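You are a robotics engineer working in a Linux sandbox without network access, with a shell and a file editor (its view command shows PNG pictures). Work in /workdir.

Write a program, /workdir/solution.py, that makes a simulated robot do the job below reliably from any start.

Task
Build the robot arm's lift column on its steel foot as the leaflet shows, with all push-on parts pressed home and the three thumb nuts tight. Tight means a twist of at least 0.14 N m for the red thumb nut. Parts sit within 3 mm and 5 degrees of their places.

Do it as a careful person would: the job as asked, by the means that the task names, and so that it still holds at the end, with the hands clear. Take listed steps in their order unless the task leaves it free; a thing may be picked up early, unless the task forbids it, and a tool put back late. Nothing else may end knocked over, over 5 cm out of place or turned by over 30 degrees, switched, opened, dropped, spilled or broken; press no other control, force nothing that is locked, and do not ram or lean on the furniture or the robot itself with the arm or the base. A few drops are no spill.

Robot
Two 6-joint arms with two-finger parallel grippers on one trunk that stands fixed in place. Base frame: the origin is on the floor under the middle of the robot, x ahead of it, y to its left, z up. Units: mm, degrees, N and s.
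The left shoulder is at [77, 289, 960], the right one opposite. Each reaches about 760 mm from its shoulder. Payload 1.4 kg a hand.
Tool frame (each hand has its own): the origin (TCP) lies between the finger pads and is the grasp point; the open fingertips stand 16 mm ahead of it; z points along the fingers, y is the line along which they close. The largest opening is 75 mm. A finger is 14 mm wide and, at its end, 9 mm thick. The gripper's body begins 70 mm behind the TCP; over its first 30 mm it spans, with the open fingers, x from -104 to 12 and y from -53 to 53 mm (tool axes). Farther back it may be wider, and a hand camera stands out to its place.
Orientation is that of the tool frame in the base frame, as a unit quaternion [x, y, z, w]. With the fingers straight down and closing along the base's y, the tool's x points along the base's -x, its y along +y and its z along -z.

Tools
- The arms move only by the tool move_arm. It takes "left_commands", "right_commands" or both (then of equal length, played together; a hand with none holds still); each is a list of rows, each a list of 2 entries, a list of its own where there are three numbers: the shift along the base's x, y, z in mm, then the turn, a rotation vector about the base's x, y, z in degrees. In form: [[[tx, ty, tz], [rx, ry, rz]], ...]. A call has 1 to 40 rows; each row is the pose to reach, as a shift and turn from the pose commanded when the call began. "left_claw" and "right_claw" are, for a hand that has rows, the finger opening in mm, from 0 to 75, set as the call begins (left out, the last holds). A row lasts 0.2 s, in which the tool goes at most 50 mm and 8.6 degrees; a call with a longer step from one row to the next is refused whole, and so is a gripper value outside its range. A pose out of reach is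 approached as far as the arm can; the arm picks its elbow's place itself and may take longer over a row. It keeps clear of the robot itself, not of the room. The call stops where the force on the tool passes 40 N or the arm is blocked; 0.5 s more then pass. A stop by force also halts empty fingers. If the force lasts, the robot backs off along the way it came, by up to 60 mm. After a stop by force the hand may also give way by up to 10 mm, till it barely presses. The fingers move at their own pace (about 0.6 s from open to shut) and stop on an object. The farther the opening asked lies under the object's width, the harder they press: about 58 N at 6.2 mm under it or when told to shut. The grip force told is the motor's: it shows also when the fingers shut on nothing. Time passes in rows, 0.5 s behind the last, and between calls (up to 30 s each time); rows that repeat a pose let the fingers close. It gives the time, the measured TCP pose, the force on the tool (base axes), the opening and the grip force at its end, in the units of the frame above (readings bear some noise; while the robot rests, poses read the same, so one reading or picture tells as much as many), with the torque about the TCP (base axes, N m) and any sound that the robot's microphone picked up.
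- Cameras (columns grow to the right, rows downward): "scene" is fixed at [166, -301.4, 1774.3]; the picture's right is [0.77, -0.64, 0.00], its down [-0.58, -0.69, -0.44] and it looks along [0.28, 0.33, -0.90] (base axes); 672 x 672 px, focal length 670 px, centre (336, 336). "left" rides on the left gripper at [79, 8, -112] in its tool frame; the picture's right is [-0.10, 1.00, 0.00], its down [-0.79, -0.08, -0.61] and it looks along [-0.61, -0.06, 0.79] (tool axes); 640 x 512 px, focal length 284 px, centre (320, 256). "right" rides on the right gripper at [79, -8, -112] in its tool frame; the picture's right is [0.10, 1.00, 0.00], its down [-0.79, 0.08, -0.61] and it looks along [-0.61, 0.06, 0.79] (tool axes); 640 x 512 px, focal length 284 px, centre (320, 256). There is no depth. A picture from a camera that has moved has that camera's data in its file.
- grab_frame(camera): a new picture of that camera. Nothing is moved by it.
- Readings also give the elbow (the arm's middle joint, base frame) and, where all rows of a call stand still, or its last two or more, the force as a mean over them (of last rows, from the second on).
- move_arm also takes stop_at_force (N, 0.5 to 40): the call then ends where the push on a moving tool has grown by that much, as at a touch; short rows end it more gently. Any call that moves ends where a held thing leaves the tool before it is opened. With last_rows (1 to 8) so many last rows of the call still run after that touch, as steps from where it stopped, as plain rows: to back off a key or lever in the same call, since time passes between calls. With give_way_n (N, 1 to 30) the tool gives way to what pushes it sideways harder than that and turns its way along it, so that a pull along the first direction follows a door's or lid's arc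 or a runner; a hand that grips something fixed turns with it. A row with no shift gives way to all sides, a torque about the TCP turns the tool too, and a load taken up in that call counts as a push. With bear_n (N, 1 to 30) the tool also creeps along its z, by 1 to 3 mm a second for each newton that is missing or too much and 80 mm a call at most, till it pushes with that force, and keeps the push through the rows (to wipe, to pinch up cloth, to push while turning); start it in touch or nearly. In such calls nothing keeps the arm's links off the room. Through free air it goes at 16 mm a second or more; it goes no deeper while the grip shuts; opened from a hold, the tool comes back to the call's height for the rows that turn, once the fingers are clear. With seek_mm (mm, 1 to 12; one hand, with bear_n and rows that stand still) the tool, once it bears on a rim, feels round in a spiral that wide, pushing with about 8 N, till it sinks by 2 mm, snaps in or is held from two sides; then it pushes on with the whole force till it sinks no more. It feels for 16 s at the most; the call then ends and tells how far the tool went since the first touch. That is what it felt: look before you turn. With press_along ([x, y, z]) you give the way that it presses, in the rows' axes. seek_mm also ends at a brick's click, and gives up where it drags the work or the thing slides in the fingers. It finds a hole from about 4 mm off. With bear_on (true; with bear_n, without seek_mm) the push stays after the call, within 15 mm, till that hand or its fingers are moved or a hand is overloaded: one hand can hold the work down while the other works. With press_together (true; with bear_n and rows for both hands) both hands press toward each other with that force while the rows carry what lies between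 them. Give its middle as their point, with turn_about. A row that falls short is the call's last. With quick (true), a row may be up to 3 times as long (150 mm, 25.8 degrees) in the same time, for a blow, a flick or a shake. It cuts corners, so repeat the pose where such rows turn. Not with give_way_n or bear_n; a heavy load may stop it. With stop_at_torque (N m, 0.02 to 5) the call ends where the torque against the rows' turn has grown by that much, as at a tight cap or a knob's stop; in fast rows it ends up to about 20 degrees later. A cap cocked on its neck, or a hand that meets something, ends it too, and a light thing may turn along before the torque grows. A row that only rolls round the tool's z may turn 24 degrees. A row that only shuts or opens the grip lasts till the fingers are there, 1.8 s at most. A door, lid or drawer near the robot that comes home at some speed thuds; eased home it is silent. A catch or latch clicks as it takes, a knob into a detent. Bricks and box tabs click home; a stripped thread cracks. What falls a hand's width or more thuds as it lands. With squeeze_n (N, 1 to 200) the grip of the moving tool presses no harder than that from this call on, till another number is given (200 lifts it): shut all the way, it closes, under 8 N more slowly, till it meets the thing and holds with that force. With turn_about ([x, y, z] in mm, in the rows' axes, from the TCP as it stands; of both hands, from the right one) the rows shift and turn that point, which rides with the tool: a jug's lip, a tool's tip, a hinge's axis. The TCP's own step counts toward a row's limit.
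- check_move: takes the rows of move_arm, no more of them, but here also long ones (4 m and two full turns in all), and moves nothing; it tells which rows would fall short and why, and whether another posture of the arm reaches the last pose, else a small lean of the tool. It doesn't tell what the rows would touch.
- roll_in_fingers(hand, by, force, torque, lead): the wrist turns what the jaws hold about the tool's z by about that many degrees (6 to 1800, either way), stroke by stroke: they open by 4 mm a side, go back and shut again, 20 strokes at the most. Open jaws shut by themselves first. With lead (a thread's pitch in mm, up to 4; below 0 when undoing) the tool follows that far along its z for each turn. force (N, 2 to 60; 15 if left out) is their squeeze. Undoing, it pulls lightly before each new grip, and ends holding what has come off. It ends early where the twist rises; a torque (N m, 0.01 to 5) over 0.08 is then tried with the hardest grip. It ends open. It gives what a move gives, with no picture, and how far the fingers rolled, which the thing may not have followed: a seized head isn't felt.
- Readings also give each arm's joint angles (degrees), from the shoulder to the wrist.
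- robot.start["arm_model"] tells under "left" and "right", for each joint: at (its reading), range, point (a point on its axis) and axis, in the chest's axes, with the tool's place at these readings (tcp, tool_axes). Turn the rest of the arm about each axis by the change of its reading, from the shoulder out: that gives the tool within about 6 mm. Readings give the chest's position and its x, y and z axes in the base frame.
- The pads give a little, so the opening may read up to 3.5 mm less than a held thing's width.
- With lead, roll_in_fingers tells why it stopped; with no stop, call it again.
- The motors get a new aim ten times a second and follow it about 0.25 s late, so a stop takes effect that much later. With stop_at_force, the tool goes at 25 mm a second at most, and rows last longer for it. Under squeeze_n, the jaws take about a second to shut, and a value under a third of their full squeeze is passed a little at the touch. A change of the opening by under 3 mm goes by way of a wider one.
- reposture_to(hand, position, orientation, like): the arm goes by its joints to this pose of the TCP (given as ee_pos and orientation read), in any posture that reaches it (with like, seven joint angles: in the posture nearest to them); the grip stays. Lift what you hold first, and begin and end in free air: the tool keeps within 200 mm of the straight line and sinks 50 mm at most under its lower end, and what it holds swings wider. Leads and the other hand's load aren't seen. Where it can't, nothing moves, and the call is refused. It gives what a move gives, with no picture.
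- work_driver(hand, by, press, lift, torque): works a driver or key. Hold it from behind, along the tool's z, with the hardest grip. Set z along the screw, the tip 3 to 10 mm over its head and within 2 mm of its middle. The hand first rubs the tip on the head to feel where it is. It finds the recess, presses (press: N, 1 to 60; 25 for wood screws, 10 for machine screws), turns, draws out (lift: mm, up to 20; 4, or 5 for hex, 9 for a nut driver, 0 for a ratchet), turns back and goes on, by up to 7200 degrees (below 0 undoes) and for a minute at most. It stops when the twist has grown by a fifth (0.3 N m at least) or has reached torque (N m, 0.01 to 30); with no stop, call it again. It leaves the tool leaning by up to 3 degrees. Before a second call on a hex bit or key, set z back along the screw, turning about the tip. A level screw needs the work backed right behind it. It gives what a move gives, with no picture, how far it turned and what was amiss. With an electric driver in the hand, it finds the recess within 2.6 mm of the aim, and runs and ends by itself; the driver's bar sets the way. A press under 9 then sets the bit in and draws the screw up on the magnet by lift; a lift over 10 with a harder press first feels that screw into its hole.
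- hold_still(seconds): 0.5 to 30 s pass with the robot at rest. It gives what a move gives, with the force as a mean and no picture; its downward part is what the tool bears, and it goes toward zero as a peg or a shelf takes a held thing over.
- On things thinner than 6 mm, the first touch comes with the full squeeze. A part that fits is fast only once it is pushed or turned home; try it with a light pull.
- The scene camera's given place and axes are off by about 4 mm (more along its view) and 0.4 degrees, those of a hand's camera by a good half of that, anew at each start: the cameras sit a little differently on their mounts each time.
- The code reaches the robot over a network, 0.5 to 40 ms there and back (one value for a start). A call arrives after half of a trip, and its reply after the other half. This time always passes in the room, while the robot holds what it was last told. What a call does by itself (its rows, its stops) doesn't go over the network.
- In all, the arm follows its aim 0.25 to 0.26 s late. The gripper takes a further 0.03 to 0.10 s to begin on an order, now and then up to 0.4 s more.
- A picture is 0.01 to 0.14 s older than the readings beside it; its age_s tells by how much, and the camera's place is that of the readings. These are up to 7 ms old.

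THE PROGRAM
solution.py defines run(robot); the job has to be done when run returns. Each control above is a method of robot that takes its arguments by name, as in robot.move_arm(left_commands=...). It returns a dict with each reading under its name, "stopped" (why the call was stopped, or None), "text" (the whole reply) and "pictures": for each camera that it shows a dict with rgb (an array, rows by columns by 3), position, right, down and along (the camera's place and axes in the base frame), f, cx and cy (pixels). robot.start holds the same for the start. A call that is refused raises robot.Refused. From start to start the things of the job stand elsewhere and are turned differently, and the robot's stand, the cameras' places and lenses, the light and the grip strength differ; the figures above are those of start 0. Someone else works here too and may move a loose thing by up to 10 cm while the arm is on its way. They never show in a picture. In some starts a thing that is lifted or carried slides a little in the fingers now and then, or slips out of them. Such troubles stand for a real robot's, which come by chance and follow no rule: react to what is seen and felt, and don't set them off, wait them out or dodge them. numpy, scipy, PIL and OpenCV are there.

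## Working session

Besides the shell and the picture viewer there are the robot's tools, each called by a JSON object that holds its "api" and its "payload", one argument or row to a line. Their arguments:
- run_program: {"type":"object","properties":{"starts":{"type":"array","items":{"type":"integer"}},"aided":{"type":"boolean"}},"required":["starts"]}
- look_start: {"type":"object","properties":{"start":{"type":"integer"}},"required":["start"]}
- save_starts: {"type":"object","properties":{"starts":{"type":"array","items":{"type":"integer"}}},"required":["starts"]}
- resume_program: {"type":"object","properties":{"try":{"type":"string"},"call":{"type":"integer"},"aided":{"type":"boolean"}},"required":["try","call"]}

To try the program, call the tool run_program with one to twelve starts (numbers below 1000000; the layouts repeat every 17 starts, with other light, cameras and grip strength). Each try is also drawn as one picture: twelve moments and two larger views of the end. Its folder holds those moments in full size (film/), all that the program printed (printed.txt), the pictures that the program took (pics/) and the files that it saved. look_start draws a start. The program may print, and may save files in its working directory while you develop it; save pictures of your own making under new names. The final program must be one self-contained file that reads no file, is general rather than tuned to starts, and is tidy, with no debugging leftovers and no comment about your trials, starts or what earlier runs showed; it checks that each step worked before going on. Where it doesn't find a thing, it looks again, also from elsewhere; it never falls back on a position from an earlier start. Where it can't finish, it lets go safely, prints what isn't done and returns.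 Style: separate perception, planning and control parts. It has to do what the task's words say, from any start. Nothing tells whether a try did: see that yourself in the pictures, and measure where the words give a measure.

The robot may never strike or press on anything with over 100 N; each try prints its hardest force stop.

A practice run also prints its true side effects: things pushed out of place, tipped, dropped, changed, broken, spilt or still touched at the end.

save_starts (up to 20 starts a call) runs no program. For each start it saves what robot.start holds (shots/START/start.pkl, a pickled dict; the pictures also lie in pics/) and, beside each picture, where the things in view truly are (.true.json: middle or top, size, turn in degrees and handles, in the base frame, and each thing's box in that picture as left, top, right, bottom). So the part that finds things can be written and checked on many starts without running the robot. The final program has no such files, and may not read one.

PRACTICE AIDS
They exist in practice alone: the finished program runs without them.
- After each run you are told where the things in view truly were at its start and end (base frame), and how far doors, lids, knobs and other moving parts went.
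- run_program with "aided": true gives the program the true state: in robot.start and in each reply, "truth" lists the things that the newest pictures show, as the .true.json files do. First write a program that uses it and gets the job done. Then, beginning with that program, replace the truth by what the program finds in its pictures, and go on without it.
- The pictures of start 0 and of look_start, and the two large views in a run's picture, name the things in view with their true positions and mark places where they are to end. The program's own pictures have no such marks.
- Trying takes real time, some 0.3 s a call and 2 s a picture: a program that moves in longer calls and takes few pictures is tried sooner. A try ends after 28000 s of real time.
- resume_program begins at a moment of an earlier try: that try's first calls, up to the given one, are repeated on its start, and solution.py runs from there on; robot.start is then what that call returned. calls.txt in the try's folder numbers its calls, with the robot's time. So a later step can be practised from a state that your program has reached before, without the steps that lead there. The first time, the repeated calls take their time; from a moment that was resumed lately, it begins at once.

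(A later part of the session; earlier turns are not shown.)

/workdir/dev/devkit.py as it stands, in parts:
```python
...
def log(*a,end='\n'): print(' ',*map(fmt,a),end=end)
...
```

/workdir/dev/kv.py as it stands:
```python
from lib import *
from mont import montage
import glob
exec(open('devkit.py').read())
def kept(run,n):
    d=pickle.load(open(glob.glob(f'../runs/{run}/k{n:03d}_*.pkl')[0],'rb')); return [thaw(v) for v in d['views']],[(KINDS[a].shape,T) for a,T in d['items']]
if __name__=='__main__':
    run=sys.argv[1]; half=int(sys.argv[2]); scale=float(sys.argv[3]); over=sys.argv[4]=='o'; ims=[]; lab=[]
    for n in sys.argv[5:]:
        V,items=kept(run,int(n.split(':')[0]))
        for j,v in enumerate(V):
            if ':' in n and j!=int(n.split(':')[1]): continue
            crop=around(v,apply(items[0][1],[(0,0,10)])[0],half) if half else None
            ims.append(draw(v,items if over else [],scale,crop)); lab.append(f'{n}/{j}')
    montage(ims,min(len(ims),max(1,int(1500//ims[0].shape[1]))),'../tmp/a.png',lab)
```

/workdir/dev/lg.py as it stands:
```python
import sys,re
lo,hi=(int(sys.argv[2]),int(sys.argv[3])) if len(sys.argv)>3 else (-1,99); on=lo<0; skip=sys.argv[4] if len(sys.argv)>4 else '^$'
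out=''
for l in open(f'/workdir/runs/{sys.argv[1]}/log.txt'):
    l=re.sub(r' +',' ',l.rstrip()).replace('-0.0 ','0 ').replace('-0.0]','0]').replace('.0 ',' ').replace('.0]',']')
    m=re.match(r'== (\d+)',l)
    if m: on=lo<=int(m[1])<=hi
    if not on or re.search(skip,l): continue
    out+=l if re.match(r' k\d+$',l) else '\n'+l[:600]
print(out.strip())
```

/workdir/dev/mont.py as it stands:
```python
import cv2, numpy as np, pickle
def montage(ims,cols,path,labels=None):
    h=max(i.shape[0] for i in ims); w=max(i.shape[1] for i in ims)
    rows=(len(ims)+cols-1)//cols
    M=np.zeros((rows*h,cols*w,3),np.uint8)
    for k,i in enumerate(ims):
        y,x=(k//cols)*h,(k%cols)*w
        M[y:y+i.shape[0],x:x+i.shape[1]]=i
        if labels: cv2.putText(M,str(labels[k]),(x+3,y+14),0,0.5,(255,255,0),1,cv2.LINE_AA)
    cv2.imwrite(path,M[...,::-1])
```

```bash
cd /workdir/dev; python lg.py 030_start77 0 0 | cut -c1-500 | head -40; echo; python lg.py 030_start78 0 1 | cut -c1-500 | head -70
```

```text
== 0 stepper motor (0, 0, 8) call 31 t 80 cpu 42
 plan False left merit 20.8 tilt 16 grip (0,-7,24) 42 drop 0 stroke 0 heading -50 t 80.0
 pick fit 0.84 [-0.8 0.5 0.3 0.5 -0.1 -0.1] k1
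 closer 0.86 [0.2 -0.1 -0.4 0.2 -0.1 -0.2] k2
 hold [0 0.2 0.8 1.3 0 0]
 shut c37 F [-0.2 0.8 2] w 41.5
 set down c41 d [-0.1 1.2] F [0.1 0.9 1.7] w 41.5 stopped in row 5 (left hand): the force on the too
 plan True right merit 26.2 tilt -21 grip (0,-14,24) 42 drop 0 stroke 0 heading -178.6 t 122.7
 pick fit 0.85 [-0.2 -1.1 0.5 0 -0.2 0.5] k3
 closer 0.85 [0.1 0.1 -0.1 0.2 -0.1 0.2] k4
 hold [0 0.8 0.1 0 0 0]
 shut c51 F [-0.3 2.4 1.6] w 41.9
 foot 0.85 107 [-0.8 -0.2 0.2 0.1 0.3 -0.3] ([353 174 838],-89.0,0)
 foot 0.74 781 [0 -1.7 -0.7 0 -0.2 -0.1] ([353 174 838],-89.0,0)
 TROUBLE Slipped('it slipped out of the fingers') fit_part:2258>put_on:2240>run:1910>travel:1698>run:1592>drive:1603>send:1579>take:1552
ERR Failure("it can't be found") run:2401>fit_part:2251>stock:2235 t 397.6

== 0 stepper motor (0, 0, 8) call 36 t 83.9 cpu 44
 plan False left merit 18.1 tilt 8 grip (0,0,24) 42 drop 0 stroke 0 heading -70 t 83.9
 pick fit 0.00 [6.6 6.7 4.8 0 0 5.9] k1
 TROUBLE Trouble("it isn't where it was") fit_part:2256>pick:2183>lose:2172
 plan True left merit 22.1 tilt 56 grip (0,0,24) 42 drop 0 stroke 0 heading 0.24 t 235.3
 pick fit 0.87 [-2.1 0 -1.1 -0.2 0.2 0.3] k2
 closer 0.80 [1.8 -0.4 0.8 -0.1 -0.1 -0.2] k3
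 hold [0 0.7 -0.2 -0.1 0 0]
 shut c129 F [-1.4 -0.4 0.7] w 41.9
 foot 0.94 27 [1.6 1.7 0.1 0 0 -0.2] ([348 10 838],-90.0,0)
 foot 0.00 0 [0 0 0 0 0 0] ([348 10 838],-90.0,0)
 foot 0.83 1164 [-1 -0.4 0.2 0.2 0.1 0.1] ([348 10 838],-90.0,0)
 TROUBLE Trouble('there is no free way') fit_part:2258>put_on:2240>run:1910>travel:1693
 plan True left merit 21.4 tilt 56 grip (0,0,29) 42 drop 0 stroke 0 heading 0.27 t 502.2
 pick fit 0.85 [-0.7 -0.7 -0.4 -0.2 0.1 -0.1] k4
 closer 0.80 [0.3 0 0 -0.7 -0.2 -0.3] k5
 hold [0 1 -0.5 -0.3 0 0]
 shut c231 F [1.3 0.2 0.5] w 41.1
 vantage 0.81 10
 anchor (0.78,0.70) [-0.7 -1.2 -0.9] [-1.3 1 0] held 0.76 [-0.9 0.2 -0.3 0.1 -0.6 0.1] slid 0.76 [-1 0.2 -0.3 0.1 -0.6 0.1] k6
 off [0.2 0.1 10.3 1.2 0 -0.9] truth ([0.1 -0.5],[25 86],-1,1)
 anchor (0.75,0.69) [0.8 -0.1 -1] [-1.3 0.9 0.1] held 0.72 [-0.7 0.2 -0.3 0.1 -0.4 -0.3] slid 0.72 [-0.8 0.2 -0.3 0.1 -0.4 -0.3] k7
 off [-0.3 1.9 0 -0.1 -0.2 0.1] truth ([0 1.5],[15 76],0,0)
 anchor (0.77,0.69) [0.5 -0.3 -1.3] [-1.6 1 0.1] held 0.71 [-0.8 0.1 -0.3 0.1 -0.4 -0.2] slid 0.71 [-0.9 0.1 -0.2 0.1 -0.5 -0.2] k8
 off [0.4 -1.1 -1.2 -0.3 0 -0.1] truth ([0 -1.5],[14 74],0,1)
 5:6.3 [0.1 1] -1.20 ; -2:-0.2 [-0.3 -0.2] 0.10 ; anchor (0.69,0.68) [0.8 -0.2 -0.8] [-1.5 0.8 0.4] k9
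 on column -0.30 [0.3 0.4 -0.5 0.3 -0.1 -0.4] 0.66 1.00 254 ((-0.51,0.81))
 seen at -0.51 0.81 truth ([0 -0.5],[0 60],0,0)
 foot 0.66 681 [-0.1 -1.3 0.7 -0.4 0 -0.2] ([348 10 838],-90.0,0)
== 1 limit switch (0, -52, 56) call 253 t 599.2 cpu 258
 plan True right merit 27.7 tilt 32 grip (0,0,13.5) 6.9 drop 0 stroke 0 heading 90.3 t 599.2
 pick fit 0.87 [0.3 -0.7 0.1 0.2 0 -0.1] k10
 closer 0.71 [0.4 -1.1 -0.1 0.2 0 -0.7] k11
 hold [-0.3 0 0.5 0 -0.1 0]
 shut c261 F [-0.2 0 0] w 6.0
 vantage 0.34 12
 anchor (0.67,0.72) [0.6 0.1 0.5] [-1.7 -0.5 -2.2] held 0.67 [-1.2 0.8 -0.1 -0.1 -0.1 -0.1] slid 0.66 [-1.2 0.8 -0.1 -0.1 -0.1 -0.1] k12
 off [-2.4 0.3 11.2 0 0.1 -0.5] truth ([3 0],[21 47],0,0)
 anchor (0.66,0.73) [0.4 0.1 0.4] [-1.3 -0.7 -2] held 0.63 [-1.2 0.7 -0.1 -0.1 0 -0.1] slid 0.64 [-1.2 0.6 -0.1 -0.1 0 -0.1] k13
 off [0.2 -0.4 0 0 0.3 -0.3] truth ([0 0],[10 36],0,0)
 0:5.2 [0.1 1.9] 2 ; bear 6 at 3.3 c271 d [0.5 0.7] F [-0.4 -3.3 16] w 6.0
 bear 11 at 2 c272 d [0.8 0.8] F [-0.7 -3.1 22.6] w 6.0
 bear 17 at -0.6 c273 d [-0.6 0.2] F [-1.6 -4.3 24] w 6.0
 bear 24 at -4.1 c274 d [-2.8 -2.6] F [-0.2 -0.9 24.5] w 6.0
 bear 11 at 2.3 c276 d [0.8 4] F [-2.5 -3.2 18.9] w 6.0
 bear 17 at 0.8 c277 d [-0.3 1.8] F [-0.8 -1.2 22.6] w 6.0
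 bear 24 at -3.1 c278 d [-2.1 -0.4] F [-2.1 -1.1 22.7] w 6.0
 anchor (0.67,0.71) [0.6 0 0.2] [-1.8 -0.3 -2.4] k14
 on column 3.2 [-0.4 -0.7 -0.4 -0.2 -0.4 2.2] 0.46 0.42 326 ((3.0,0.47),(-0.41,0.44))
 seen at 3 0.47 truth ([-7 1],[5 33],0,5)
 3:3.9 [0.9 -0.3] 0.10 ; shut c285 F [0.2 -1.2 2] w 5.7
 bear 11 at 0.2 c286 d [0 -1.9] F [-1.7 -4.7 18.6] w 5.7
 bear 17 at -1.6 c287 d [-0.6 -3.9] F [-0.9 -4 23] w 5.7
 bear 24 at -5.5 c288 d [-3.4 -7.2] F [0.2 -4.3 25.2] w 5.7
 anchor (0.65,0.73) [0.5 -0.3 0.1] [-1.2 -0.6 -2.1] k15
 on column 5.3 [0 0.5 0.2 1.6 -0.1 0.7] 0.53 0.54 306 ((4.9,0.53),(0.19,0.53))
 seen at 0.19 0.53 truth ([-3 0],[1 35],0,27)
 foot 0.65 1392 [0.3 -1.4 -0.5 0 -0.1 -0.2] ([348 10 838],-90.0,0)
```

```bash
cd /workdir/runs; sed -n 48,60p 030_start77/calls.txt; ls 030_start77/pics | head -60 | tr '\n' ' '; ls 030_start77/film; grep -h "Slipped" -B3 0[12]*/log.txt 030*/log.txt | cut -c1-220 | head -80
```

```text
48 149.7 s move_arm
49 149.8 s grab_frame
50 151.1 s move_arm
51 152.6 s move_arm
52 153.9 s move_arm
53 159.2 s move_arm
54 159.2 s grab_frame
55 159.6 s grab_frame
56 163.5 s move_arm
57 168.5 s move_arm
58 170.6 s move_arm
59 175.8 s move_arm
60 175.8 s grab_frame
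000_left.json 000_left.png 000_right.json 000_right.png 000_scene.json 000_scene.png 004_left.json 004_left.png 006_left.json 006_left.png 008_left.json 008_left.png 011_left.json 011_left.png 013_left.json 013_left.png 017_right.json 017_right.png 020_right.json 020_right.png 022_right.json 022_right.png 024_right.json 024_right.png 027_right.json 027_right.png 030_right.json 030_right.png 034_left.json 034_left.png 037_left.json 037_left.png 039_left.json 039_left.png 042_left.json 042_left.png 044_left.json 044_left.png 060_right.json 060_right.png 062_right.json 062_right.png 068_left.json 068_left.png 069_right.json 069_right.png 076_left.json 076_left.png 080_right.json 080_right.png 082_right.json 082_right.png 084_right.json 084_right.png 086_right.json 086_right.png 089_right.json 089_right.png 091_right.json 091_right.png 00_0s.png
01_19s.png
02_31s.png
03_75s.png
04_119s.png
05_146s.png
06_176s.png
07_199s.png
08_237s.png
09_308s.png
10_344s.png
11_398s.png
  shut c51 F [-0.3 2.4 1.6] w 41.9  
  foot 0.85 107 [-0.8 -0.2 0.2 0.1 0.3 -0.3] ([353.0 174.0 838.0],-89.0,0)
  foot 0.74 781 [0.0 -1.7 -0.7 -0.0 -0.2 -0.1] ([353.0 174.0 838.0],-89.0,0)
  TROUBLE Slipped('it slipped out of the fingers') fit_part:2258>put_on:2240>run:1910>travel:1698>run:1592>drive:1603>send:1579>take:1552
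--
  k59
  hold [0.4 0.0 1.2 0.0 0.1 0.0]
  shut c438 F [-0.1 0.1 0.0] w 17.6  
  TROUBLE Slipped('it slipped out of the fingers') fit_part:2256>pick:2209>slide:1612>run:1592>drive:1603>send:1579>take:1552
--
  hold [0.5 0.0 0.5 0.0 0.3 0.0]
  shut c622 F [-0.9 -1.0 0.9] w 34.6  
  foot 0.63 1381 [1.8 0.8 -0.5 0.4 -0.2 0.0] ([348.0 39.0 838.0],12.0,0)
  TROUBLE Slipped('it slipped out of the fingers') fit_part:2258>put_on:2240>run:1910>travel:1698>run:1592>drive:1603>send:1579>take:1552
```

View /workdir/runs/030_start77/film.png

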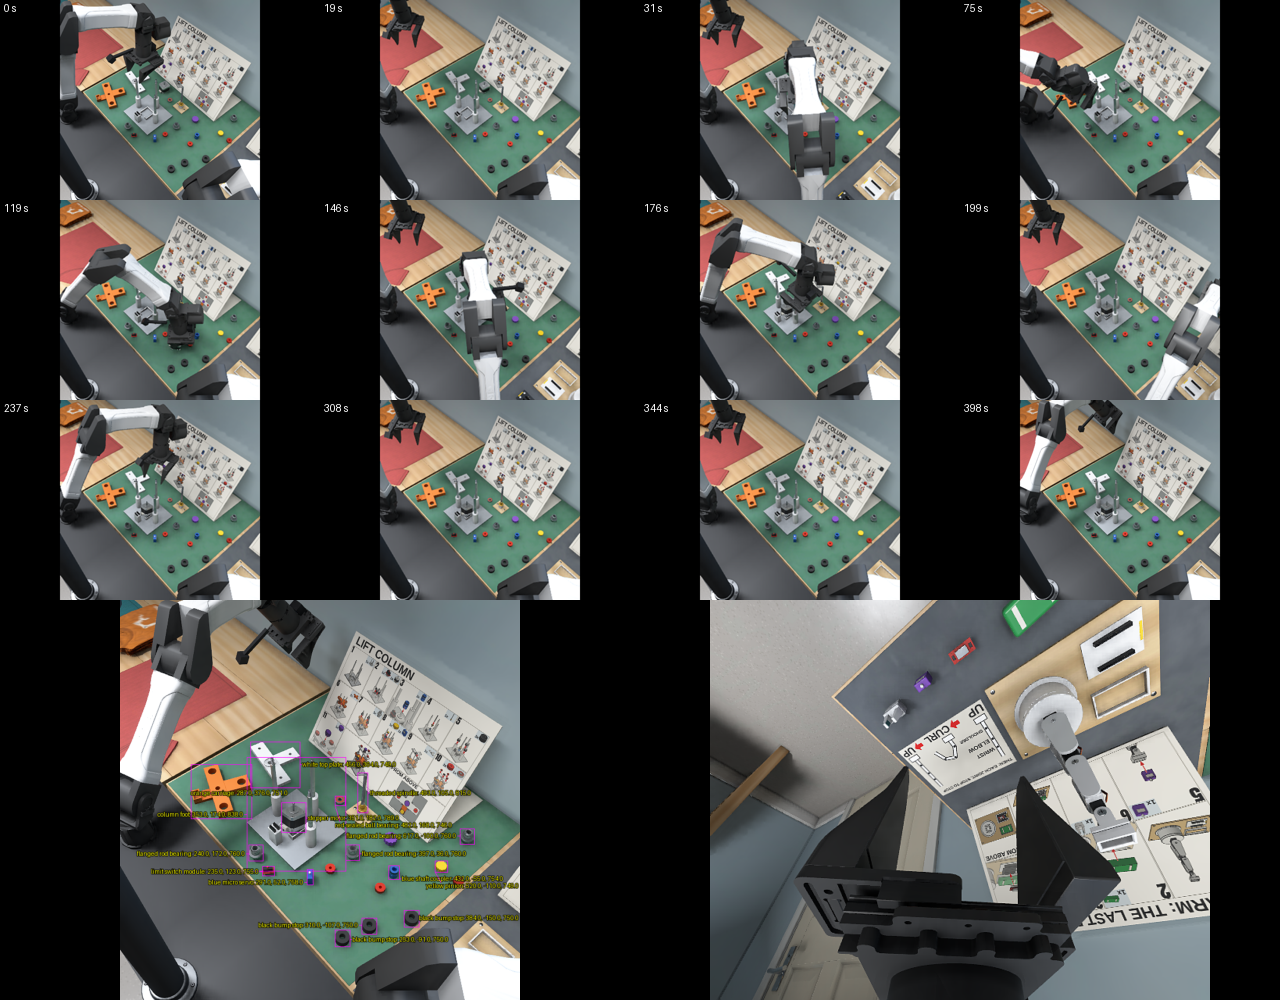

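```bash
cd /workdir/dev; for r in 030_start74 030_start76 030_start79 030_start80 030_start81; do echo $r; python lg.py $r 1 1 'anchor \(.*held|foot|vantage|closer|pick fit|hold|shut|on column' | cut -c1-200 ; done; python kv.py 030_start78 60 3 n 13 14 15
```

```text
030_start74
== 1 limit switch (0, -52, 56) call 177 t 402.5 cpu 265
 plan True right merit 28.8 tilt 32 grip (0,0,13.5) 19.4 drop 0 stroke 0 heading 0.04 t 402.5 k8 k9 k10
 off [1.8 -1.6 7.4 0.5 -0.2 0] truth ([2 -2],[16 43],1,0) k11
 off [0 0.7 0.1 -0.1 0 -0.3] truth ([0 1],[9 35],1,0)
 0:3.8 [0 -0.4] 5.1 ; bear 6 at 1.8 c196 d [-1.4 0.2] F [-0.6 0.2 8.1] w 18.7
 bear 11 at -1.5 c197 d [-1.7 -0.2] F [0.4 2.3 10.4] w 18.7 snap
 anchor (0.68,0.77) [0.5 -0.6 -0.9] [-1 -0.7 0.8] k12
 seen at -0.09 0.74 snap truth ([0 0],[0 26],1,1)
030_start76
== 1 limit switch (0, -52, 56) call 77 t 177.4 cpu 82
 plan True right merit 28.6 tilt 32 grip (0,0,13.5) 19.4 drop 0 stroke 0 heading 0.95 t 177.4 k9 k10 k11
 off [-0.7 -2.1 9.7 -0.1 0 0] truth ([-1 -2],[19 45],0,0) k12
 off [0.1 0.1 -0.4 0.3 0 0] truth ([0 0],[9 35],0,0)
 0:3.1 [-0.8 -0.2] 6 ; bear 6 at -0.5 c96 d [-0.9 -0.6] F [-0.3 0.3 7.1] w 18.6 snap
 anchor (0.81,0.66) [0.4 -0.2 -0.9] [-1.7 -1.7 1] k13
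 seen at -0.14 0.78 snap truth ([0 0],[0 26],0,1)
030_start79
== 1 limit switch (0, -52, 56) call 69 t 171.4 cpu 83
 plan True right merit 28.9 tilt -15 grip (0,0,13.5) 19.4 drop 0 stroke 0 heading -77.8 t 171.4 k8 k9 k10
 off [1.3 -1.6 6.4 0 0.1 0.3] truth ([1.1 -0.5],[18 45],0,1) k11
 off [0.5 0.9 2 -0.1 0 0.2] truth ([0.5 1.7],[13 39],0,1)
 0:2.8 [-0.3 0.9] 6.2 ; bear 6 at -0.2 c87 d [-0.9 0.1] F [1.2 0.1 6.5] w 18.6
 bear 11 at -2.6 c88 d [-1.1 -0.9] F [1.4 0.7 9.5] w 18.6 snap
 anchor (0.75,0.64) [0.5 -0.9 -0.3] [-1.2 -0.8 -0.6] k12
 seen at -0.97 0.79 snap truth ([0.1 -0.3],[0 26],0,1)
030_start80
== 1 limit switch (0, -52, 56) call 67 t 168.2 cpu 88
 plan True left merit 30 tilt -5 grip (0,0,13.5) 19.4 drop 0 stroke 0 heading 0.98 t 168.2 k9 k10 k11
 off [1.8 -1.7 7.5 1.1 -0.5 -0.3] truth ([-2 2],[17 43],0,1) k12
 off [0.1 1 0.1 0.1 -0.1 -0.1] truth ([0 -1],[9 36],0,1)
 0:3 [0.5 0.5] 5.7 ; bear 6 at -0.2 c88 d [1.3 0.7] F [0 -1.5 6.1] w 18.7 snap
 anchor (0.76,0.77) [1.5 0.6 -0.5] [-0.5 -0.9 -0.5] k13
 seen at 0.35 0.79 snap truth ([0 0],[0 26],0,1)
030_start81
== 1 limit switch (0, -52, 56) call 72 t 183.8 cpu 108
 plan True right merit 28.2 tilt 32 grip (0,0,13.5) 6.9 drop 0 stroke 0 heading 93.4 t 183.8 k8 k9 k10
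 off [-2.1 -1.2 11.7 -0.2 -0.1 0.1] truth ([2.1 1.7],[21 47],-1,0) k11
 off [0.7 -0.3 -0.1 -0.1 -0.1 0.2] truth ([-0.9 0.9],[9 36],-1,0)
 0:4 [-0.3 0.7] 7.9 ; bear 6 at 0.2 c90 d [-0.8 -0.2] F [1.5 1.3 6.6] w 5.7 snap
 anchor (0.70,0.73) [1.1 0.1 0.1] [1.2 -0.6 0.9] k12
 seen at 0.19 0.81 snap truth ([-0.9 0.9],[0 27],-1,0)
```

View /workdir/tmp/a.png

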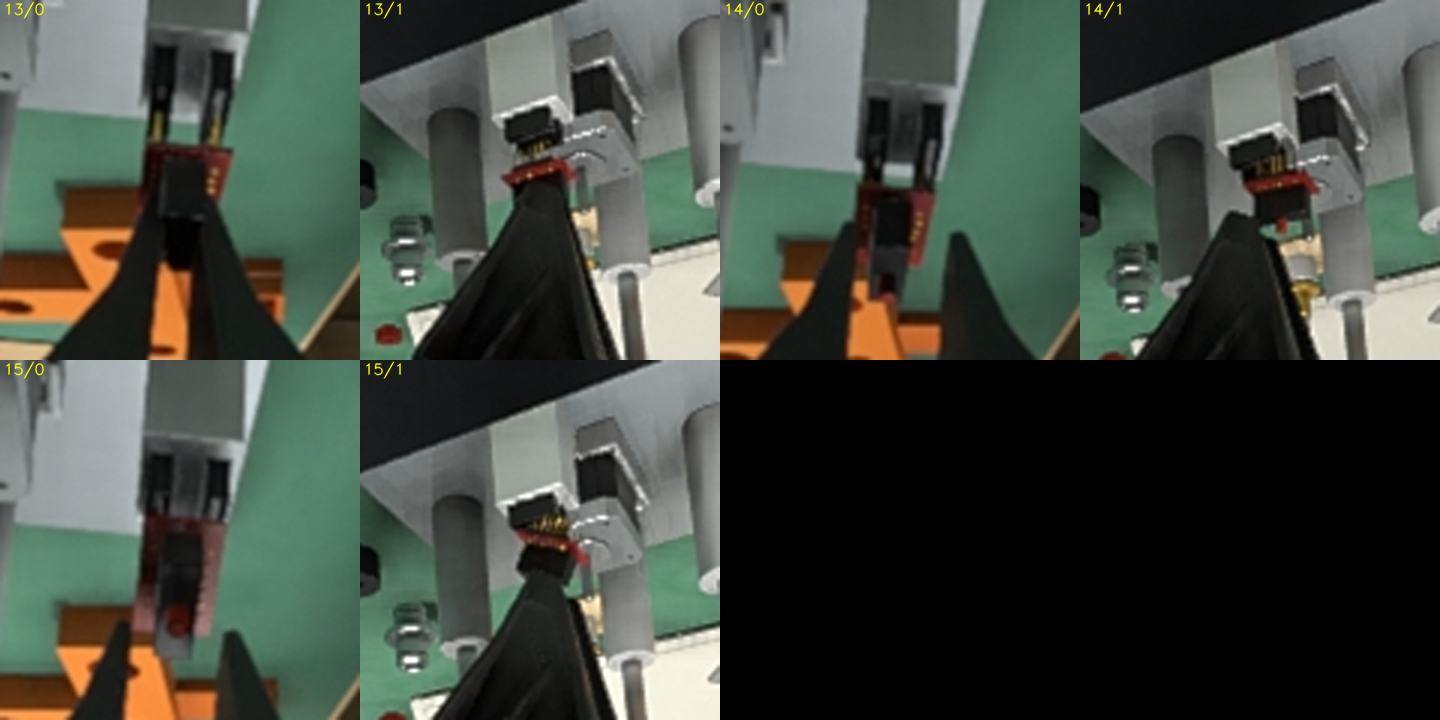

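```bash
cd /workdir/dev; cat > t51.py <<'E'
import re,glob
rows={}
for f in sorted(glob.glob('../runs/02[3-9]*/log.txt')+glob.glob('../runs/03*/log.txt')):
    txt=open(f).read()
    for m in re.finditer(r'== (\d+) (.*?) \((.*?)(?=\n== |\Z)',txt,re.S):
        if int(m[1]) in (1,2,3,12,18):
            seq=re.findall(r'(-?\d+):(-?[\d.]+) \[.*?\] (-?[\d.]+) (\w*) ?;|bear (\d+) at (-?[\d.]+) c\d+ d \[(.*?)\] F \[.*? (-?[\d.]+)\] w [\d.]+ +(\w*)',m[3])
            s=' '.join(f'({a}:{b} F{float(c):.0f}{"*"*bool(d)})' if a else f'{e}:{g} F{float(i):.0f}{"*"*bool(j)}' for a,b,c,d,e,g,h,i,j in seq)
            t=re.findall(r'tilt (-?\d+)',m[3]); seen=re.findall(r'seen at (\S+) (\S+)',m[3])
            rows.setdefault(m[2],[]).append(f'{f[8:11]}/{f.split("start")[1][:2]} t{t[-1] if t else ""} {s[:170]} {seen}')
for k,v in rows.items(): print(k); print('\n'.join(v))
E
python t51.py | tr -d "'"
```

```text
shaft coupler
026/52 t-26 (6:6.5 F1) 6:-0.5 F4* [(0.10, 0.92)]
026/55 t-15 (6:6.4 F0) 6:-0.9 F7* [(-0.28, 0.85)]
026/56 t-5 (6:9.0 F2) 6:-1.1 F8* [(0.18, 0.92)]
026/67 t-21 (6:8.0 F1) 6:-0.9 F8* [(-0.32, 0.74)]
028/68 t56 (6:9.3 F6) (6:9.5 F7) (6:11.1 F5) (6:10.9 F4) (6:6.7 F0) 6:-1.7 F8* [(-0.48, 0.81)]
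028/69 t-15 (6:6.3 F1) 6:-1.0 F6* [(-0.34, 0.85)]
028/70 t56 (6:9.1 F3) (6:9.0 F5) (6:7.3 F2) 6:-2.3 F3* [(-0.29, 0.78)]
028/72 t-15 (6:7.3 F1) 6:-1.0 F5* [(-0.30, 0.80)]
028/73 t-5 (6:6.7 F0) 6:-0.8 F7* [(0.35, 0.88)]
028/79 t-15 (6:6.4 F-0) 6:-1.5 F5* [(-0.30, 0.89)]
030/74 t-15 (6:8.5 F0) 6:-2.5 F3* [(0.16, 0.85)]
030/76 t56 (6:6.7 F0) 6:-1.0 F3* [(-0.31, 0.74)]
030/78 t-15 (6:6.5 F1) 6:-1.2 F6* [(-0.12, 0.70)]
030/79 t-15 (6:9.5 F2) (6:10.2 F4) (6:7.5 F1) 6:-1.0 F4* [(-0.19, 0.92)]
030/80 t-5 (6:7.5 F2) 6:-0.8 F4* [(0.25, 0.91)]
030/81 t-10 (6:6.8 F1) 6:-0.4 F6* [(0.17, 0.79)]
spindle
026/52 t16 (6:8.0 F-2) 6:-0.5 F2* [(0.19, 0.90)]
026/55 t16 (6:6.2 F1) 6:-0.2 F7* [(0.08, 0.91)]
026/56 t24 (6:7.8 F-0) 6:-0.9 F2* [(0.26, 0.91)]
026/67 t24 (6:6.8 F2) 6:-0.4 F8* [(0.31, 0.89)]
028/68 t39 (6:7.2 F1) 6:-1.0 F8* [(0.16, 0.86)]
028/69 t16 (6:7.6 F0) 6:-0.3 F4* [(0.04, 0.92)]
028/70 t39 (6:7.2 F-1) 6:-1.7 F3* [(-0.14, 0.85)]
028/72 t8 (6:6.7 F0) 6:-0.5 F3* [(0.25, 0.88)]
028/73 t24 (6:8.0 F0) 6:-1.0 F4* [(0.15, 0.85)]
028/79 t24 (6:7.5 F0) 6:-0.6 F10* [(-0.16, 0.89)]
030/74 t39 (6:10.7 F7) (6:9.7 F5) (6:10.3 F6) (6:9.3 F6) (6:9.6 F9) (6:9.3 F9) (6:5.9 F0) 6:-0.8 F9* [(-0.53, 0.78)]
030/76 t39 (6:10.9 F8) (6:7.5 F1) 6:-1.4 F7* [(-0.36, 0.82)]
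030/78 t16 (6:6.8 F1) 6:-0.5 F10* [(0.29, 0.88)]
030/79 t24 (6:7.5 F0) 6:-1.0 F3* [(-0.17, 0.87)]
030/80 t32 (6:5.8 F1) 6:-1.2 F6* [(-0.12, 0.84)]
030/81 t8 (6:6.6 F0) 6:0.0 F7* [(0.39, 0.89)]
hand wheel
026/52 t24 (6:7.3 F2) 6:2.7 F10* (4:4.4 F1*) 11:2.1 F18 17:0.7 F22 24:-4.5 F22 (4:4.9 F0) 11:2.5 F19 17:0.1 F22 24:-4.3 F24 (4:5.6 F0) [(4.4, 0.80), (4.2, 0.78), (4.2, 0.77)]
026/55 t32 (6:6.9 F2) 6:2.6 F10* [(3.8, 0.76)]
026/56 t16 (6:5.8 F2) 6:2.2 F14* (4:4.5 F0*) 11:2.1 F18 17:0.6 F22 24:-2.4 F26 (4:4.2 F0) 11:1.5 F18 17:0.1 F22 24:-2.4 F26 (4:4.4 F1) [(4.3, 0.80), (4.2, 0.80), (4.2, 0.78)]
026/67 t  []
028/68 t32 (2:1.7 F0) 6:-1.5 F4* [(-0.10, 0.81)]
028/69 t51 (2:3.3 F1) 6:-1.2 F6* [(0.26, 0.87)]
028/70 t32 (2:2.8 F0) 6:-1.4 F8* [(0.11, 0.83)]
028/72 t32 (2:4.4 F1) 6:-0.6 F7* [(-0.06, 0.81)]
028/73 t16 (2:2.9 F0) 6:-0.3 F9* [(0.40, 0.81)]
030/78 t16 (2:1.4 F1) 6:-0.9 F11* [(0.05, 0.78)]
030/79 t16 (2:2.2 F-1) 6:-0.4 F10* [(0.03, 0.80)]
030/80 t24 (2:1.8 F3) 6:-1.0 F6* [(-0.19, 0.74)]
pinion
026/58 t16 (0:1.8 F2) 6:-4.5 F1 11:-8.2 F0 17:-11.5 F5 24:-13.1 F12 11:-8.4 F2 17:-11.1 F7 24:-13.0 F12 [(-0.00, 0.75)]
026/63 t24 (0:-0.5 F1) 6:-5.5 F1 11:-10.0 F3* [(-0.82, 0.23)]
028/68 t-10 (0:1.4 F1) 6:-4.3 F2* [(-3.4, 0.65)]
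028/69 t-10 (0:0.5 F0) 6:-2.3 F2* [(-1.32, 0.82)]
028/70 t39 (0:1.6 F1) 6:-3.3 F3* [(-1.21, 0.00)]
028/72 t-5 (0:0.5 F1) 6:-2.6 F4* [(-1.07, 0.83)]
028/73 t8 (0:-0.2 F2) 6:-2.6 F3* [(-0.86, 0.92)]
030/78 t39 (0:0.2 F1) 6:-2.7 F2* [(-1.13, 0.77)]
030/79 t-5 (0:-0.1 F1) 6:-2.9 F4* [(-1.02, 0.85)]
030/80 t32 (0:1.2 F3) 6:-2.3 F3* [(-1.12, 0.88)]
030/81 t45 (17:19.3 F-0) []
limit switch
028/68 t32 (0:2.6 F6) 6:-1.0 F6* [(-0.47, 0.82)]
028/69 t32 (0:3.4 F5) 6:1.5 F7 11:-1.6 F8* [(-0.27, 0.81)]
028/70 t32 (0:3.3 F6) 6:-0.7 F6* [(0.77, 0.86)]
028/72 t24 (0:2.5 F8) 6:-0.5 F6* [(0.15, 0.82)]
028/73 t32 (0:3.9 F6) 6:-0.2 F6* [(-0.22, 0.73)]
028/79 t-15 (0:2.8 F7) 6:-0.2 F6* [(-1.09, 0.76)]
030/71 t-10  []
030/74 t32 (0:3.8 F5) 6:1.8 F8 11:-1.5 F10* [(-0.09, 0.74)]
030/75 t32  []
030/76 t32 (0:3.1 F6) 6:-0.5 F7* [(-0.14, 0.78)]
030/78 t32 (0:5.2 F2) 6:3.3 F16 11:2.0 F23 17:-0.6 F24 24:-4.1 F24 11:2.3 F19 17:0.8 F23 24:-3.1 F23 (3:3.9 F0) 11:0.2 F19 17:-1.6 F23 24:-5.5 F25 [(3.0, 0.47), (0.19, 0.53)]
030/79 t-15 (0:2.8 F6) 6:-0.2 F6 11:-2.6 F10* [(-0.97, 0.79)]
030/80 t-5 (0:3.0 F6) 6:-0.2 F6* [(0.35, 0.79)]
030/81 t32 (0:4.0 F8) 6:0.2 F7* [(0.19, 0.81)]
```

```bash
cd /workdir/dev; python lg.py 030_start74 10 10 | cut -c1-300 | head -20; python lg.py 030_start74 -1 -1 | cut -c1-300 | head -30; python lg.py 030_start71 1 1 | cut -c1-300 | head -20; cat t35.py; ls ../runs/030_start71 ../runs/030_start74 | grep -v '^k0[0-4]' | tr '\n' ' '
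```

```text
== 10 rod bearing (-58, 0, 93) call 477 t 1297 cpu 409
 plan True right merit 14.7 tilt 60 grip (0,0,24) 18.6 drop 0 stroke 0 heading 6 t 1297.0
 pick fit 0.49 [-0.2 0.4 0.4 0 0 0] k62
 TROUBLE Trouble("it isn't where it was") fit_part:2256>pick:2183>lose:2172
ERR Failure('it is out of reach') run:2401>fit_part:2254 t 1701.2
spotted [403.9 121.8] -91.3
 spotted [415.2 111.9] -91.4
 19 step 65 0; rod 73 0; rod 62 1; rod 66 1 | err [0.5 1.4]
 missed: [('stepper motor', [517.0, 41]), ('stepper motor', [512.0, 2])]
== 1 limit switch (0, -52, 56) call 107 t 236.2 cpu 91
 plan False right merit 14.7 tilt -10 grip (5,0,13.5) 6.9 drop 0 stroke 0 heading 20 t 236.2
 pick fit 0.00 [-5.5 -8.8 -2.1 0 0 0] k8
 TROUBLE Trouble("it isn't where it was") fit_part:2256>pick:2183>lose:2172
 plan False right merit 14.2 tilt -10 grip (5,0,13.5) 6.9 drop 0 stroke 0 heading 20 t 448.9
 pick fit 0.00 [-5.7 -8.7 -2.1 0 0 0] k9
 TROUBLE Trouble("it isn't where it was") fit_part:2256>pick:2183>lose:2172
 plan False right merit 14.2 tilt -10 grip (5,0,13.5) 6.9 drop 0 stroke 0 heading 20 t 721.3
 pick fit 0.00 [-5.6 -8.8 -2.1 0 0 0] k10
 TROUBLE Trouble("it isn't where it was") fit_part:2256>pick:2183>lose:2172
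from lib import *
exec(open('devkit.py').read())
class R: pass
S,n=load_state(f'../runs/{sys.argv[1]}/error.pkl',R())[:2]
for v in S.views: print(v.arm.name[0],v.tool[:3,3].round().astype(int),round(180-lean_of(v.tool)),len(v.sightings),'F'*any(t.kind is STAND for t,*_ in v.sightings),end=' | ')
print(); print(S.bench.foot[:3,3],yaw_of(S.bench.foot),S.bench.mat.ravel(),S.bench.fixtures[0][1][:3,3])
print([(t.kind.name[:5],*t.pose[:2,3].round().astype(int).tolist(),round(float(t.quality),2)) for t in S.bench.loose])
../runs/030_start71: log.txt pics printed.txt solution.py state0.pkl state1.pkl  ../runs/030_start74: calls.txt error.pkl film film.png k050_pick.pkl k051_close.pkl k052_sense.pkl k053_sense.pkl k054_sense.pkl k055_done.pkl k056_pick.pkl k057_close.pkl k058_sense.pkl k059_sense.pkl k060_sense.pkl k061_done.pkl k062_pick.pkl log.txt pics printed.txt solution.py state0.pkl state1.pkl state10.pkl state2.pkl state3.pkl state4.pkl state5.pkl state6.pkl state7.pkl state8.pkl state9.pkl 
```

```bash
cd /workdir/dev; python kv.py 030_start71 0 1.1 o 8; cp ../tmp/a.png ../tmp/b.png; python kv.py 030_start74 90 3 o 62; cp ../tmp/a.png ../tmp/c.png;  python kv.py 030_start74 90 3 n 62; python - <<'E'
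import cv2,numpy as np
b,c,a=[cv2.imread(f'/workdir/tmp/{n}.png') for n in 'bca']
h=max(x.shape[0] for x in (a,b,c)); cv2.imwrite('/workdir/tmp/a.png',np.hstack([np.pad(x,((0,h-x.shape[0]),(0,0),(0,0))) for x in (b,c,a)]))
E
python t35.py 030_start74 | tail -2; cat ../src/40_view.py
```

```text
[394.35 108.49 742.  ] -89.88377218079431 [ 298. -264.  832.  380.] [640.  50. 742.]
[('servo', 407, -224, 0.9), ('pinio', 554, -211, 0.81), ('top p', 532, 273, 0.89), ('thumb', 565, -155, 0.9), ('thumb', 533, -261, 0.88), ('thumb', 635, -225, 0.87), ('hand ', 416, -87, 0.92), ('ball ', 420, -35, 0.86), ('rod b', 724, -213, 0.61)]
# ======================================================================================
# Perception: pictures, and fitting shapes to their edges
# ======================================================================================

# Ranges of hue (degrees), saturation and brightness.
COLOURS = {"red": (-15, 17, 0.27, 1, 0.09, 1), "orange": (17, 36, 0.5, 1, 0.3, 1), "brass": (32, 56, 0.45, 1, 0.25, 1),
           "yellow": (38, 70, 0.32, 1, 0.42, 1), "blue": (198, 234, 0.38, 1, 0.15, 1), "purple": (245, 300, 0.28, 1, 0.2, 1),
           "black": (-30, 330, 0, 0.27, 0, 0.33), "grey": (-30, 330, 0, 0.19, 0.24, 1), "white": (-30, 330, 0, 0.2, 0.66, 1),
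           "green": (100, 180, 0.17, 1, 0.08, 1)}


class View:
    """A picture with the pose of its camera. blockers are (shape, pose, growth) of what hides things."""

    def __init__(self, picture, camera, blockers=()):
        self.rgb, self.focal = picture["rgb"], picture["f"]
        self.centre = np.array([picture["cx"], picture["cy"]]) - 0.5
        self.camera, self.blockers = camera, list(blockers)
        self.sightings = []

    def set_tool(self, tool):
        """Places a hand camera's view by the pose of its tool."""
        self.tool, self.camera = tool, tool @ self.arm.mount()
        self.blockers[:1] = [(hand_shape(self.opening), tool, 1.2)]

    @cached_property
    def smooth(self):
        return cv2.GaussianBlur(self.rgb.astype(np.float32), (0, 0), 0.6)

    @cached_property
    def edge_maps(self):
        """How clearly each pixel lies on an edge, for each of 8 directions of its normal."""
        gx, gy = cv2.Sobel(self.smooth, -1, 1, 0), cv2.Sobel(self.smooth, -1, 0, 1)
        scale = (self.smooth.mean(2) + 60) * 0.8
        slopes = [np.linalg.norm(gx * np.cos(a) + gy * np.sin(a), axis=2) / scale for a in np.arange(8) * np.pi / 8]
        return np.array([cv2.GaussianBlur(np.clip(slopes[k] - slopes[k - 4], 0, 1) * 255, (0, 0), 1.0)
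                         for k in range(8)]).astype(np.uint8)

    @cached_property
    def colours(self):
        """For each colour, how far each pixel has it."""
        hsv = cv2.cvtColor(self.smooth / 255, cv2.COLOR_RGB2HSV)
        hsv[..., 0] = (hsv[..., 0] + 30) % 360 - 30
        hsv[hsv[..., 2] < 0.09, 1] = 0
        shares = {name: cv2.GaussianBlur(cv2.inRange(hsv, limits[::2], tuple(np.add(limits[1::2], 1e-3))), (3, 3), 0.7)
                  for name, limits in COLOURS.items()}
        return shares | {f"not {name}": 255 - shares[name] for name in ("green", "red")}

    @cached_property
    def clear(self):
        """255 where the hand itself isn't in the picture."""
        mask = np.full(self.rgb.shape[:2], 255, np.uint8)
        for hull in finger_hulls(self.opening) + [PALM]:
            cv2.fillConvexPoly(mask, cv2.convexHull(self.project(hull, self.tool).astype(np.int32)), 0)
        return cv2.erode(mask, np.ones((9, 9)))

    def fade(self):
        """Frees the memory of the picture; the sightings stay."""
        for name in ("rgb", "smooth", "edge_maps", "colours", "clear"):
            self.__dict__.pop(name, None)

    def coarseness(self, T):
        """About how many mm a pixel covers of something that lies at T."""
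        sight = self.camera[:3, 3] - T[:3, 3]
        distance = np.linalg.norm(sight)
        return distance / self.focal / np.sqrt(max(sight[2] / distance, 0.05))

    def project(self, points, T=np.eye(4)):
        seen = apply(inv(self.camera) @ T, points)
        return seen[..., :2] / seen[..., 2:].clip(1) * self.focal + self.centre

    def inside(self, pixels):
        return ((pixels > 3) & (pixels < np.array(self.rgb.shape[1::-1]) - 4)).all(-1)

    def lookup(self, image, pixels, *channel):
        u, v = np.moveaxis(np.round(pixels).astype(int), -1, 0)
        return image[(*channel, v.clip(0, self.rgb.shape[0] - 1), u.clip(0, self.rgb.shape[1] - 1))]

    def shows(self, points, others=()):
        """Which of these base-frame points are in the picture and hidden by nothing."""
        eye = self.camera[:3, 3]
        seen = self.inside(self.project(points)) & ((points - eye) @ self.camera[:3, 2] > 20)
        rays = points - eye
        lengths = np.linalg.norm(rays, axis=1)
        for shape, T, grow in [*self.blockers, *others]:
            middle, radius = shape.ball
            middle = T[:3, :3] @ middle + T[:3, 3] - eye
            along = np.minimum(rays @ middle / lengths, lengths)
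            near = seen & (middle @ middle - 2 * along * (rays @ middle) / lengths + along ** 2 < radius ** 2)
            if near.any():
                seen[near] = ~shape.hides((eye - T[:3, 3]) @ T[:3, :3], (points[near] - T[:3, 3]) @ T[:3, :3], grow)
        return seen

    def outline(self, bodies, T, others=()):
        """The visible edges of bodies, given as (shape, pose in T): their points in T's frame,
        their pixels and their normals in the picture."""
        points, tangents = [], []
        for shape, local in bodies:
            p, t = shape.edges(apply(inv(T @ local), [self.camera[:3, 3]])[0])
            points.append(apply(local, p))
            tangents.append(t @ local[:3, :3].T)
        points, tangents = np.vstack(points), np.vstack(tangents)
        seen = self.shows(apply(T, points), [(shape, T @ local, -0.12) for shape, local in bodies] + list(others))
        pixels = self.project(points[seen], T)
        along = self.project(points[seen] + 0.1 * tangents[seen], T) - pixels
        along /= np.linalg.norm(along, axis=1)[:, None] + 1e-12
        return points[seen], pixels, along[:, ::-1] * [1, -1]

    def edges_near(self, pixels, normals, reach):
        """For each pixel, how far along its normal the likeliest edge lies, and how clear that is."""
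        if not len(pixels):
            return np.zeros(0), np.zeros(0)
        steps = np.arange(-reach - 1, reach + 1.01, 0.5)
        places = pixels[:, None] + steps[:, None] * normals[:, None]
        along = normals[:, None, ::-1] * [1, -1]
        colours = sum(cv2.remap(self.smooth, (places + k * along).astype(np.float32), None, cv2.INTER_LINEAR,
                                borderMode=cv2.BORDER_REPLICATE) for k in (-1, 0, 1)) / 3
        slope = 100 * np.linalg.norm(colours[:, 2:] - colours[:, :-2], axis=2) / (colours[:, 1:-1].mean(2) + 60)
        peak = (slope[:, 1:-1] >= slope[:, :-2]) & (slope[:, 1:-1] > slope[:, 2:])
        merit = peak * np.sqrt(slope[:, 1:-1]) * np.exp(-0.5 * (steps[2:-2] / (0.7 * reach)) ** 2)
        best, rows = merit.argmax(1), np.arange(len(pixels))
        before, at, after = (slope[rows, best + k] for k in range(3))
        offset = steps[best + 2] + 0.25 * (before - after) / np.minimum(before - 2 * at + after, -1e-6)
        clearness = (merit.max(1) > 0) * np.clip((at - 2.2) / 7, 0, 1)
        return np.where(clearness > 0, offset, 0), clearness

    def leverage(self, T, points, normals):
        """Pixels that each edge point moves along its normal for each nudge of T."""
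        local = inv(self.camera) @ T
        seen = apply(local, points)
        pull = self.focal / seen[:, 2:] * np.c_[normals, -(normals * seen[:, :2]).sum(1) / seen[:, 2]]
        pull = pull @ local[:3, :3]
        return np.c_[pull, np.radians(np.cross(points, pull))]


# quality: the share of the expected edges that were found; information: inverse covariance of a nudge.
Fit = namedtuple("Fit", "pose quality edges information")
EDGE_NOISE = 0.8


def alone(shape):
    return [(shape, np.eye(4))]


def fit(views, bodies, start, spread, prior=None, others=(), reaches=(4, 3, 3, 2, 2, 1.5), pivot=np.eye(4), near=1e4):
    """The pose near start at which the edges of bodies best match the views, given that it lies
    within about spread (a nudge at pivot) of prior. Edges within near of the pivot count most."""
    T, prior = start @ pivot, (start if prior is None else prior) @ pivot
    bodies = [(shape, inv(pivot) @ local) for shape, local in bodies]
    stiffness = np.diag(1 / np.asarray(spread, float) ** 2)
    for reach in reaches:
        rows = []
        for view in views:
            points, pixels, normals = view.outline(bodies, T, others)
            rows.append(np.c_[view.leverage(T, points, normals), *view.edges_near(pixels, normals, reach),
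                              1 + (points ** 2).sum(1) / near ** 2])
        rows = np.vstack(rows)
        J, (offset, clearness, remoteness) = rows[:, :6], rows[:, 6:].T
        step, drift = np.zeros(6), gap(T, prior)
        for _ in range(4):
            weight = clearness / (1 + ((offset - J @ step) / (0.3 * reach)) ** 2) / EDGE_NOISE ** 2 / remoteness
            information = J.T @ (weight[:, None] * J)
            step = np.linalg.solve(information + stiffness, J.T @ (weight * offset) + stiffness @ drift)
        T = nudge(T, step)
    found = (clearness * (abs(offset - J @ step) < 0.8)).sum()
    return Fit(T @ inv(pivot), found / max(len(rows), 20), len(rows), information)


def edge_scores(view, bodies, T, guesses, others=(), most=250):
    """How well the outline that bodies have at T matches the picture at each of the guessed poses."""
    points, _, normals = view.outline(bodies, T, others)
    if len(points) < 8:
        return np.zeros(len(guesses))
    thin = slice(None, None, len(points) // most + 1)
    channel = np.round(np.arctan2(normals[thin, 1], normals[thin, 0]) * 8 / np.pi).astype(int) % 8
    return view.lookup(view.edge_maps, view.project(points[thin], guesses), channel).mean(1) / 255


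def camera_pose(picture):
    U, _, V = np.linalg.svd(np.stack([picture["right"], picture["down"], picture["along"]], 1))
    return pose(picture["position"], U @ V)


def swing_search(view, bodies, T, angle, others=()):
    """T swung about the camera, by up to angle, to where its outline matches best."""
    steps = np.arange(-angle, angle + 0.01, 0.4)
    guesses = view.camera @ pose(R=turn(grid(steps, steps, steps[len(steps) // 2 % 3::3]))) @ inv(view.camera) @ T
    return guesses[edge_scores(view, bodies, T, guesses, others, 150).argmax()]


def fit_mount(picture, mount, opening):
    """The true pose of a hand's camera in the tool frame, from the outline of the open fingers."""
    view, hand = View(picture, np.eye(4)), hand_shape(opening)
    points = apply(inv(mount), hand.points)
    outline = Shape(hulls=[PALM - [0, 0, 1000]])
    outline.points, outline.tangents = points, hand.tangents @ mount[:3, :3]
    result = fit([view], alone(outline), np.eye(4), [1.5, 1.5, 3, 0.15, 0.15, 0.15], reaches=(9, 8, 6, 4, 4, 3, 2, 1.5))
    return mount @ inv(result.pose), result.quality
```

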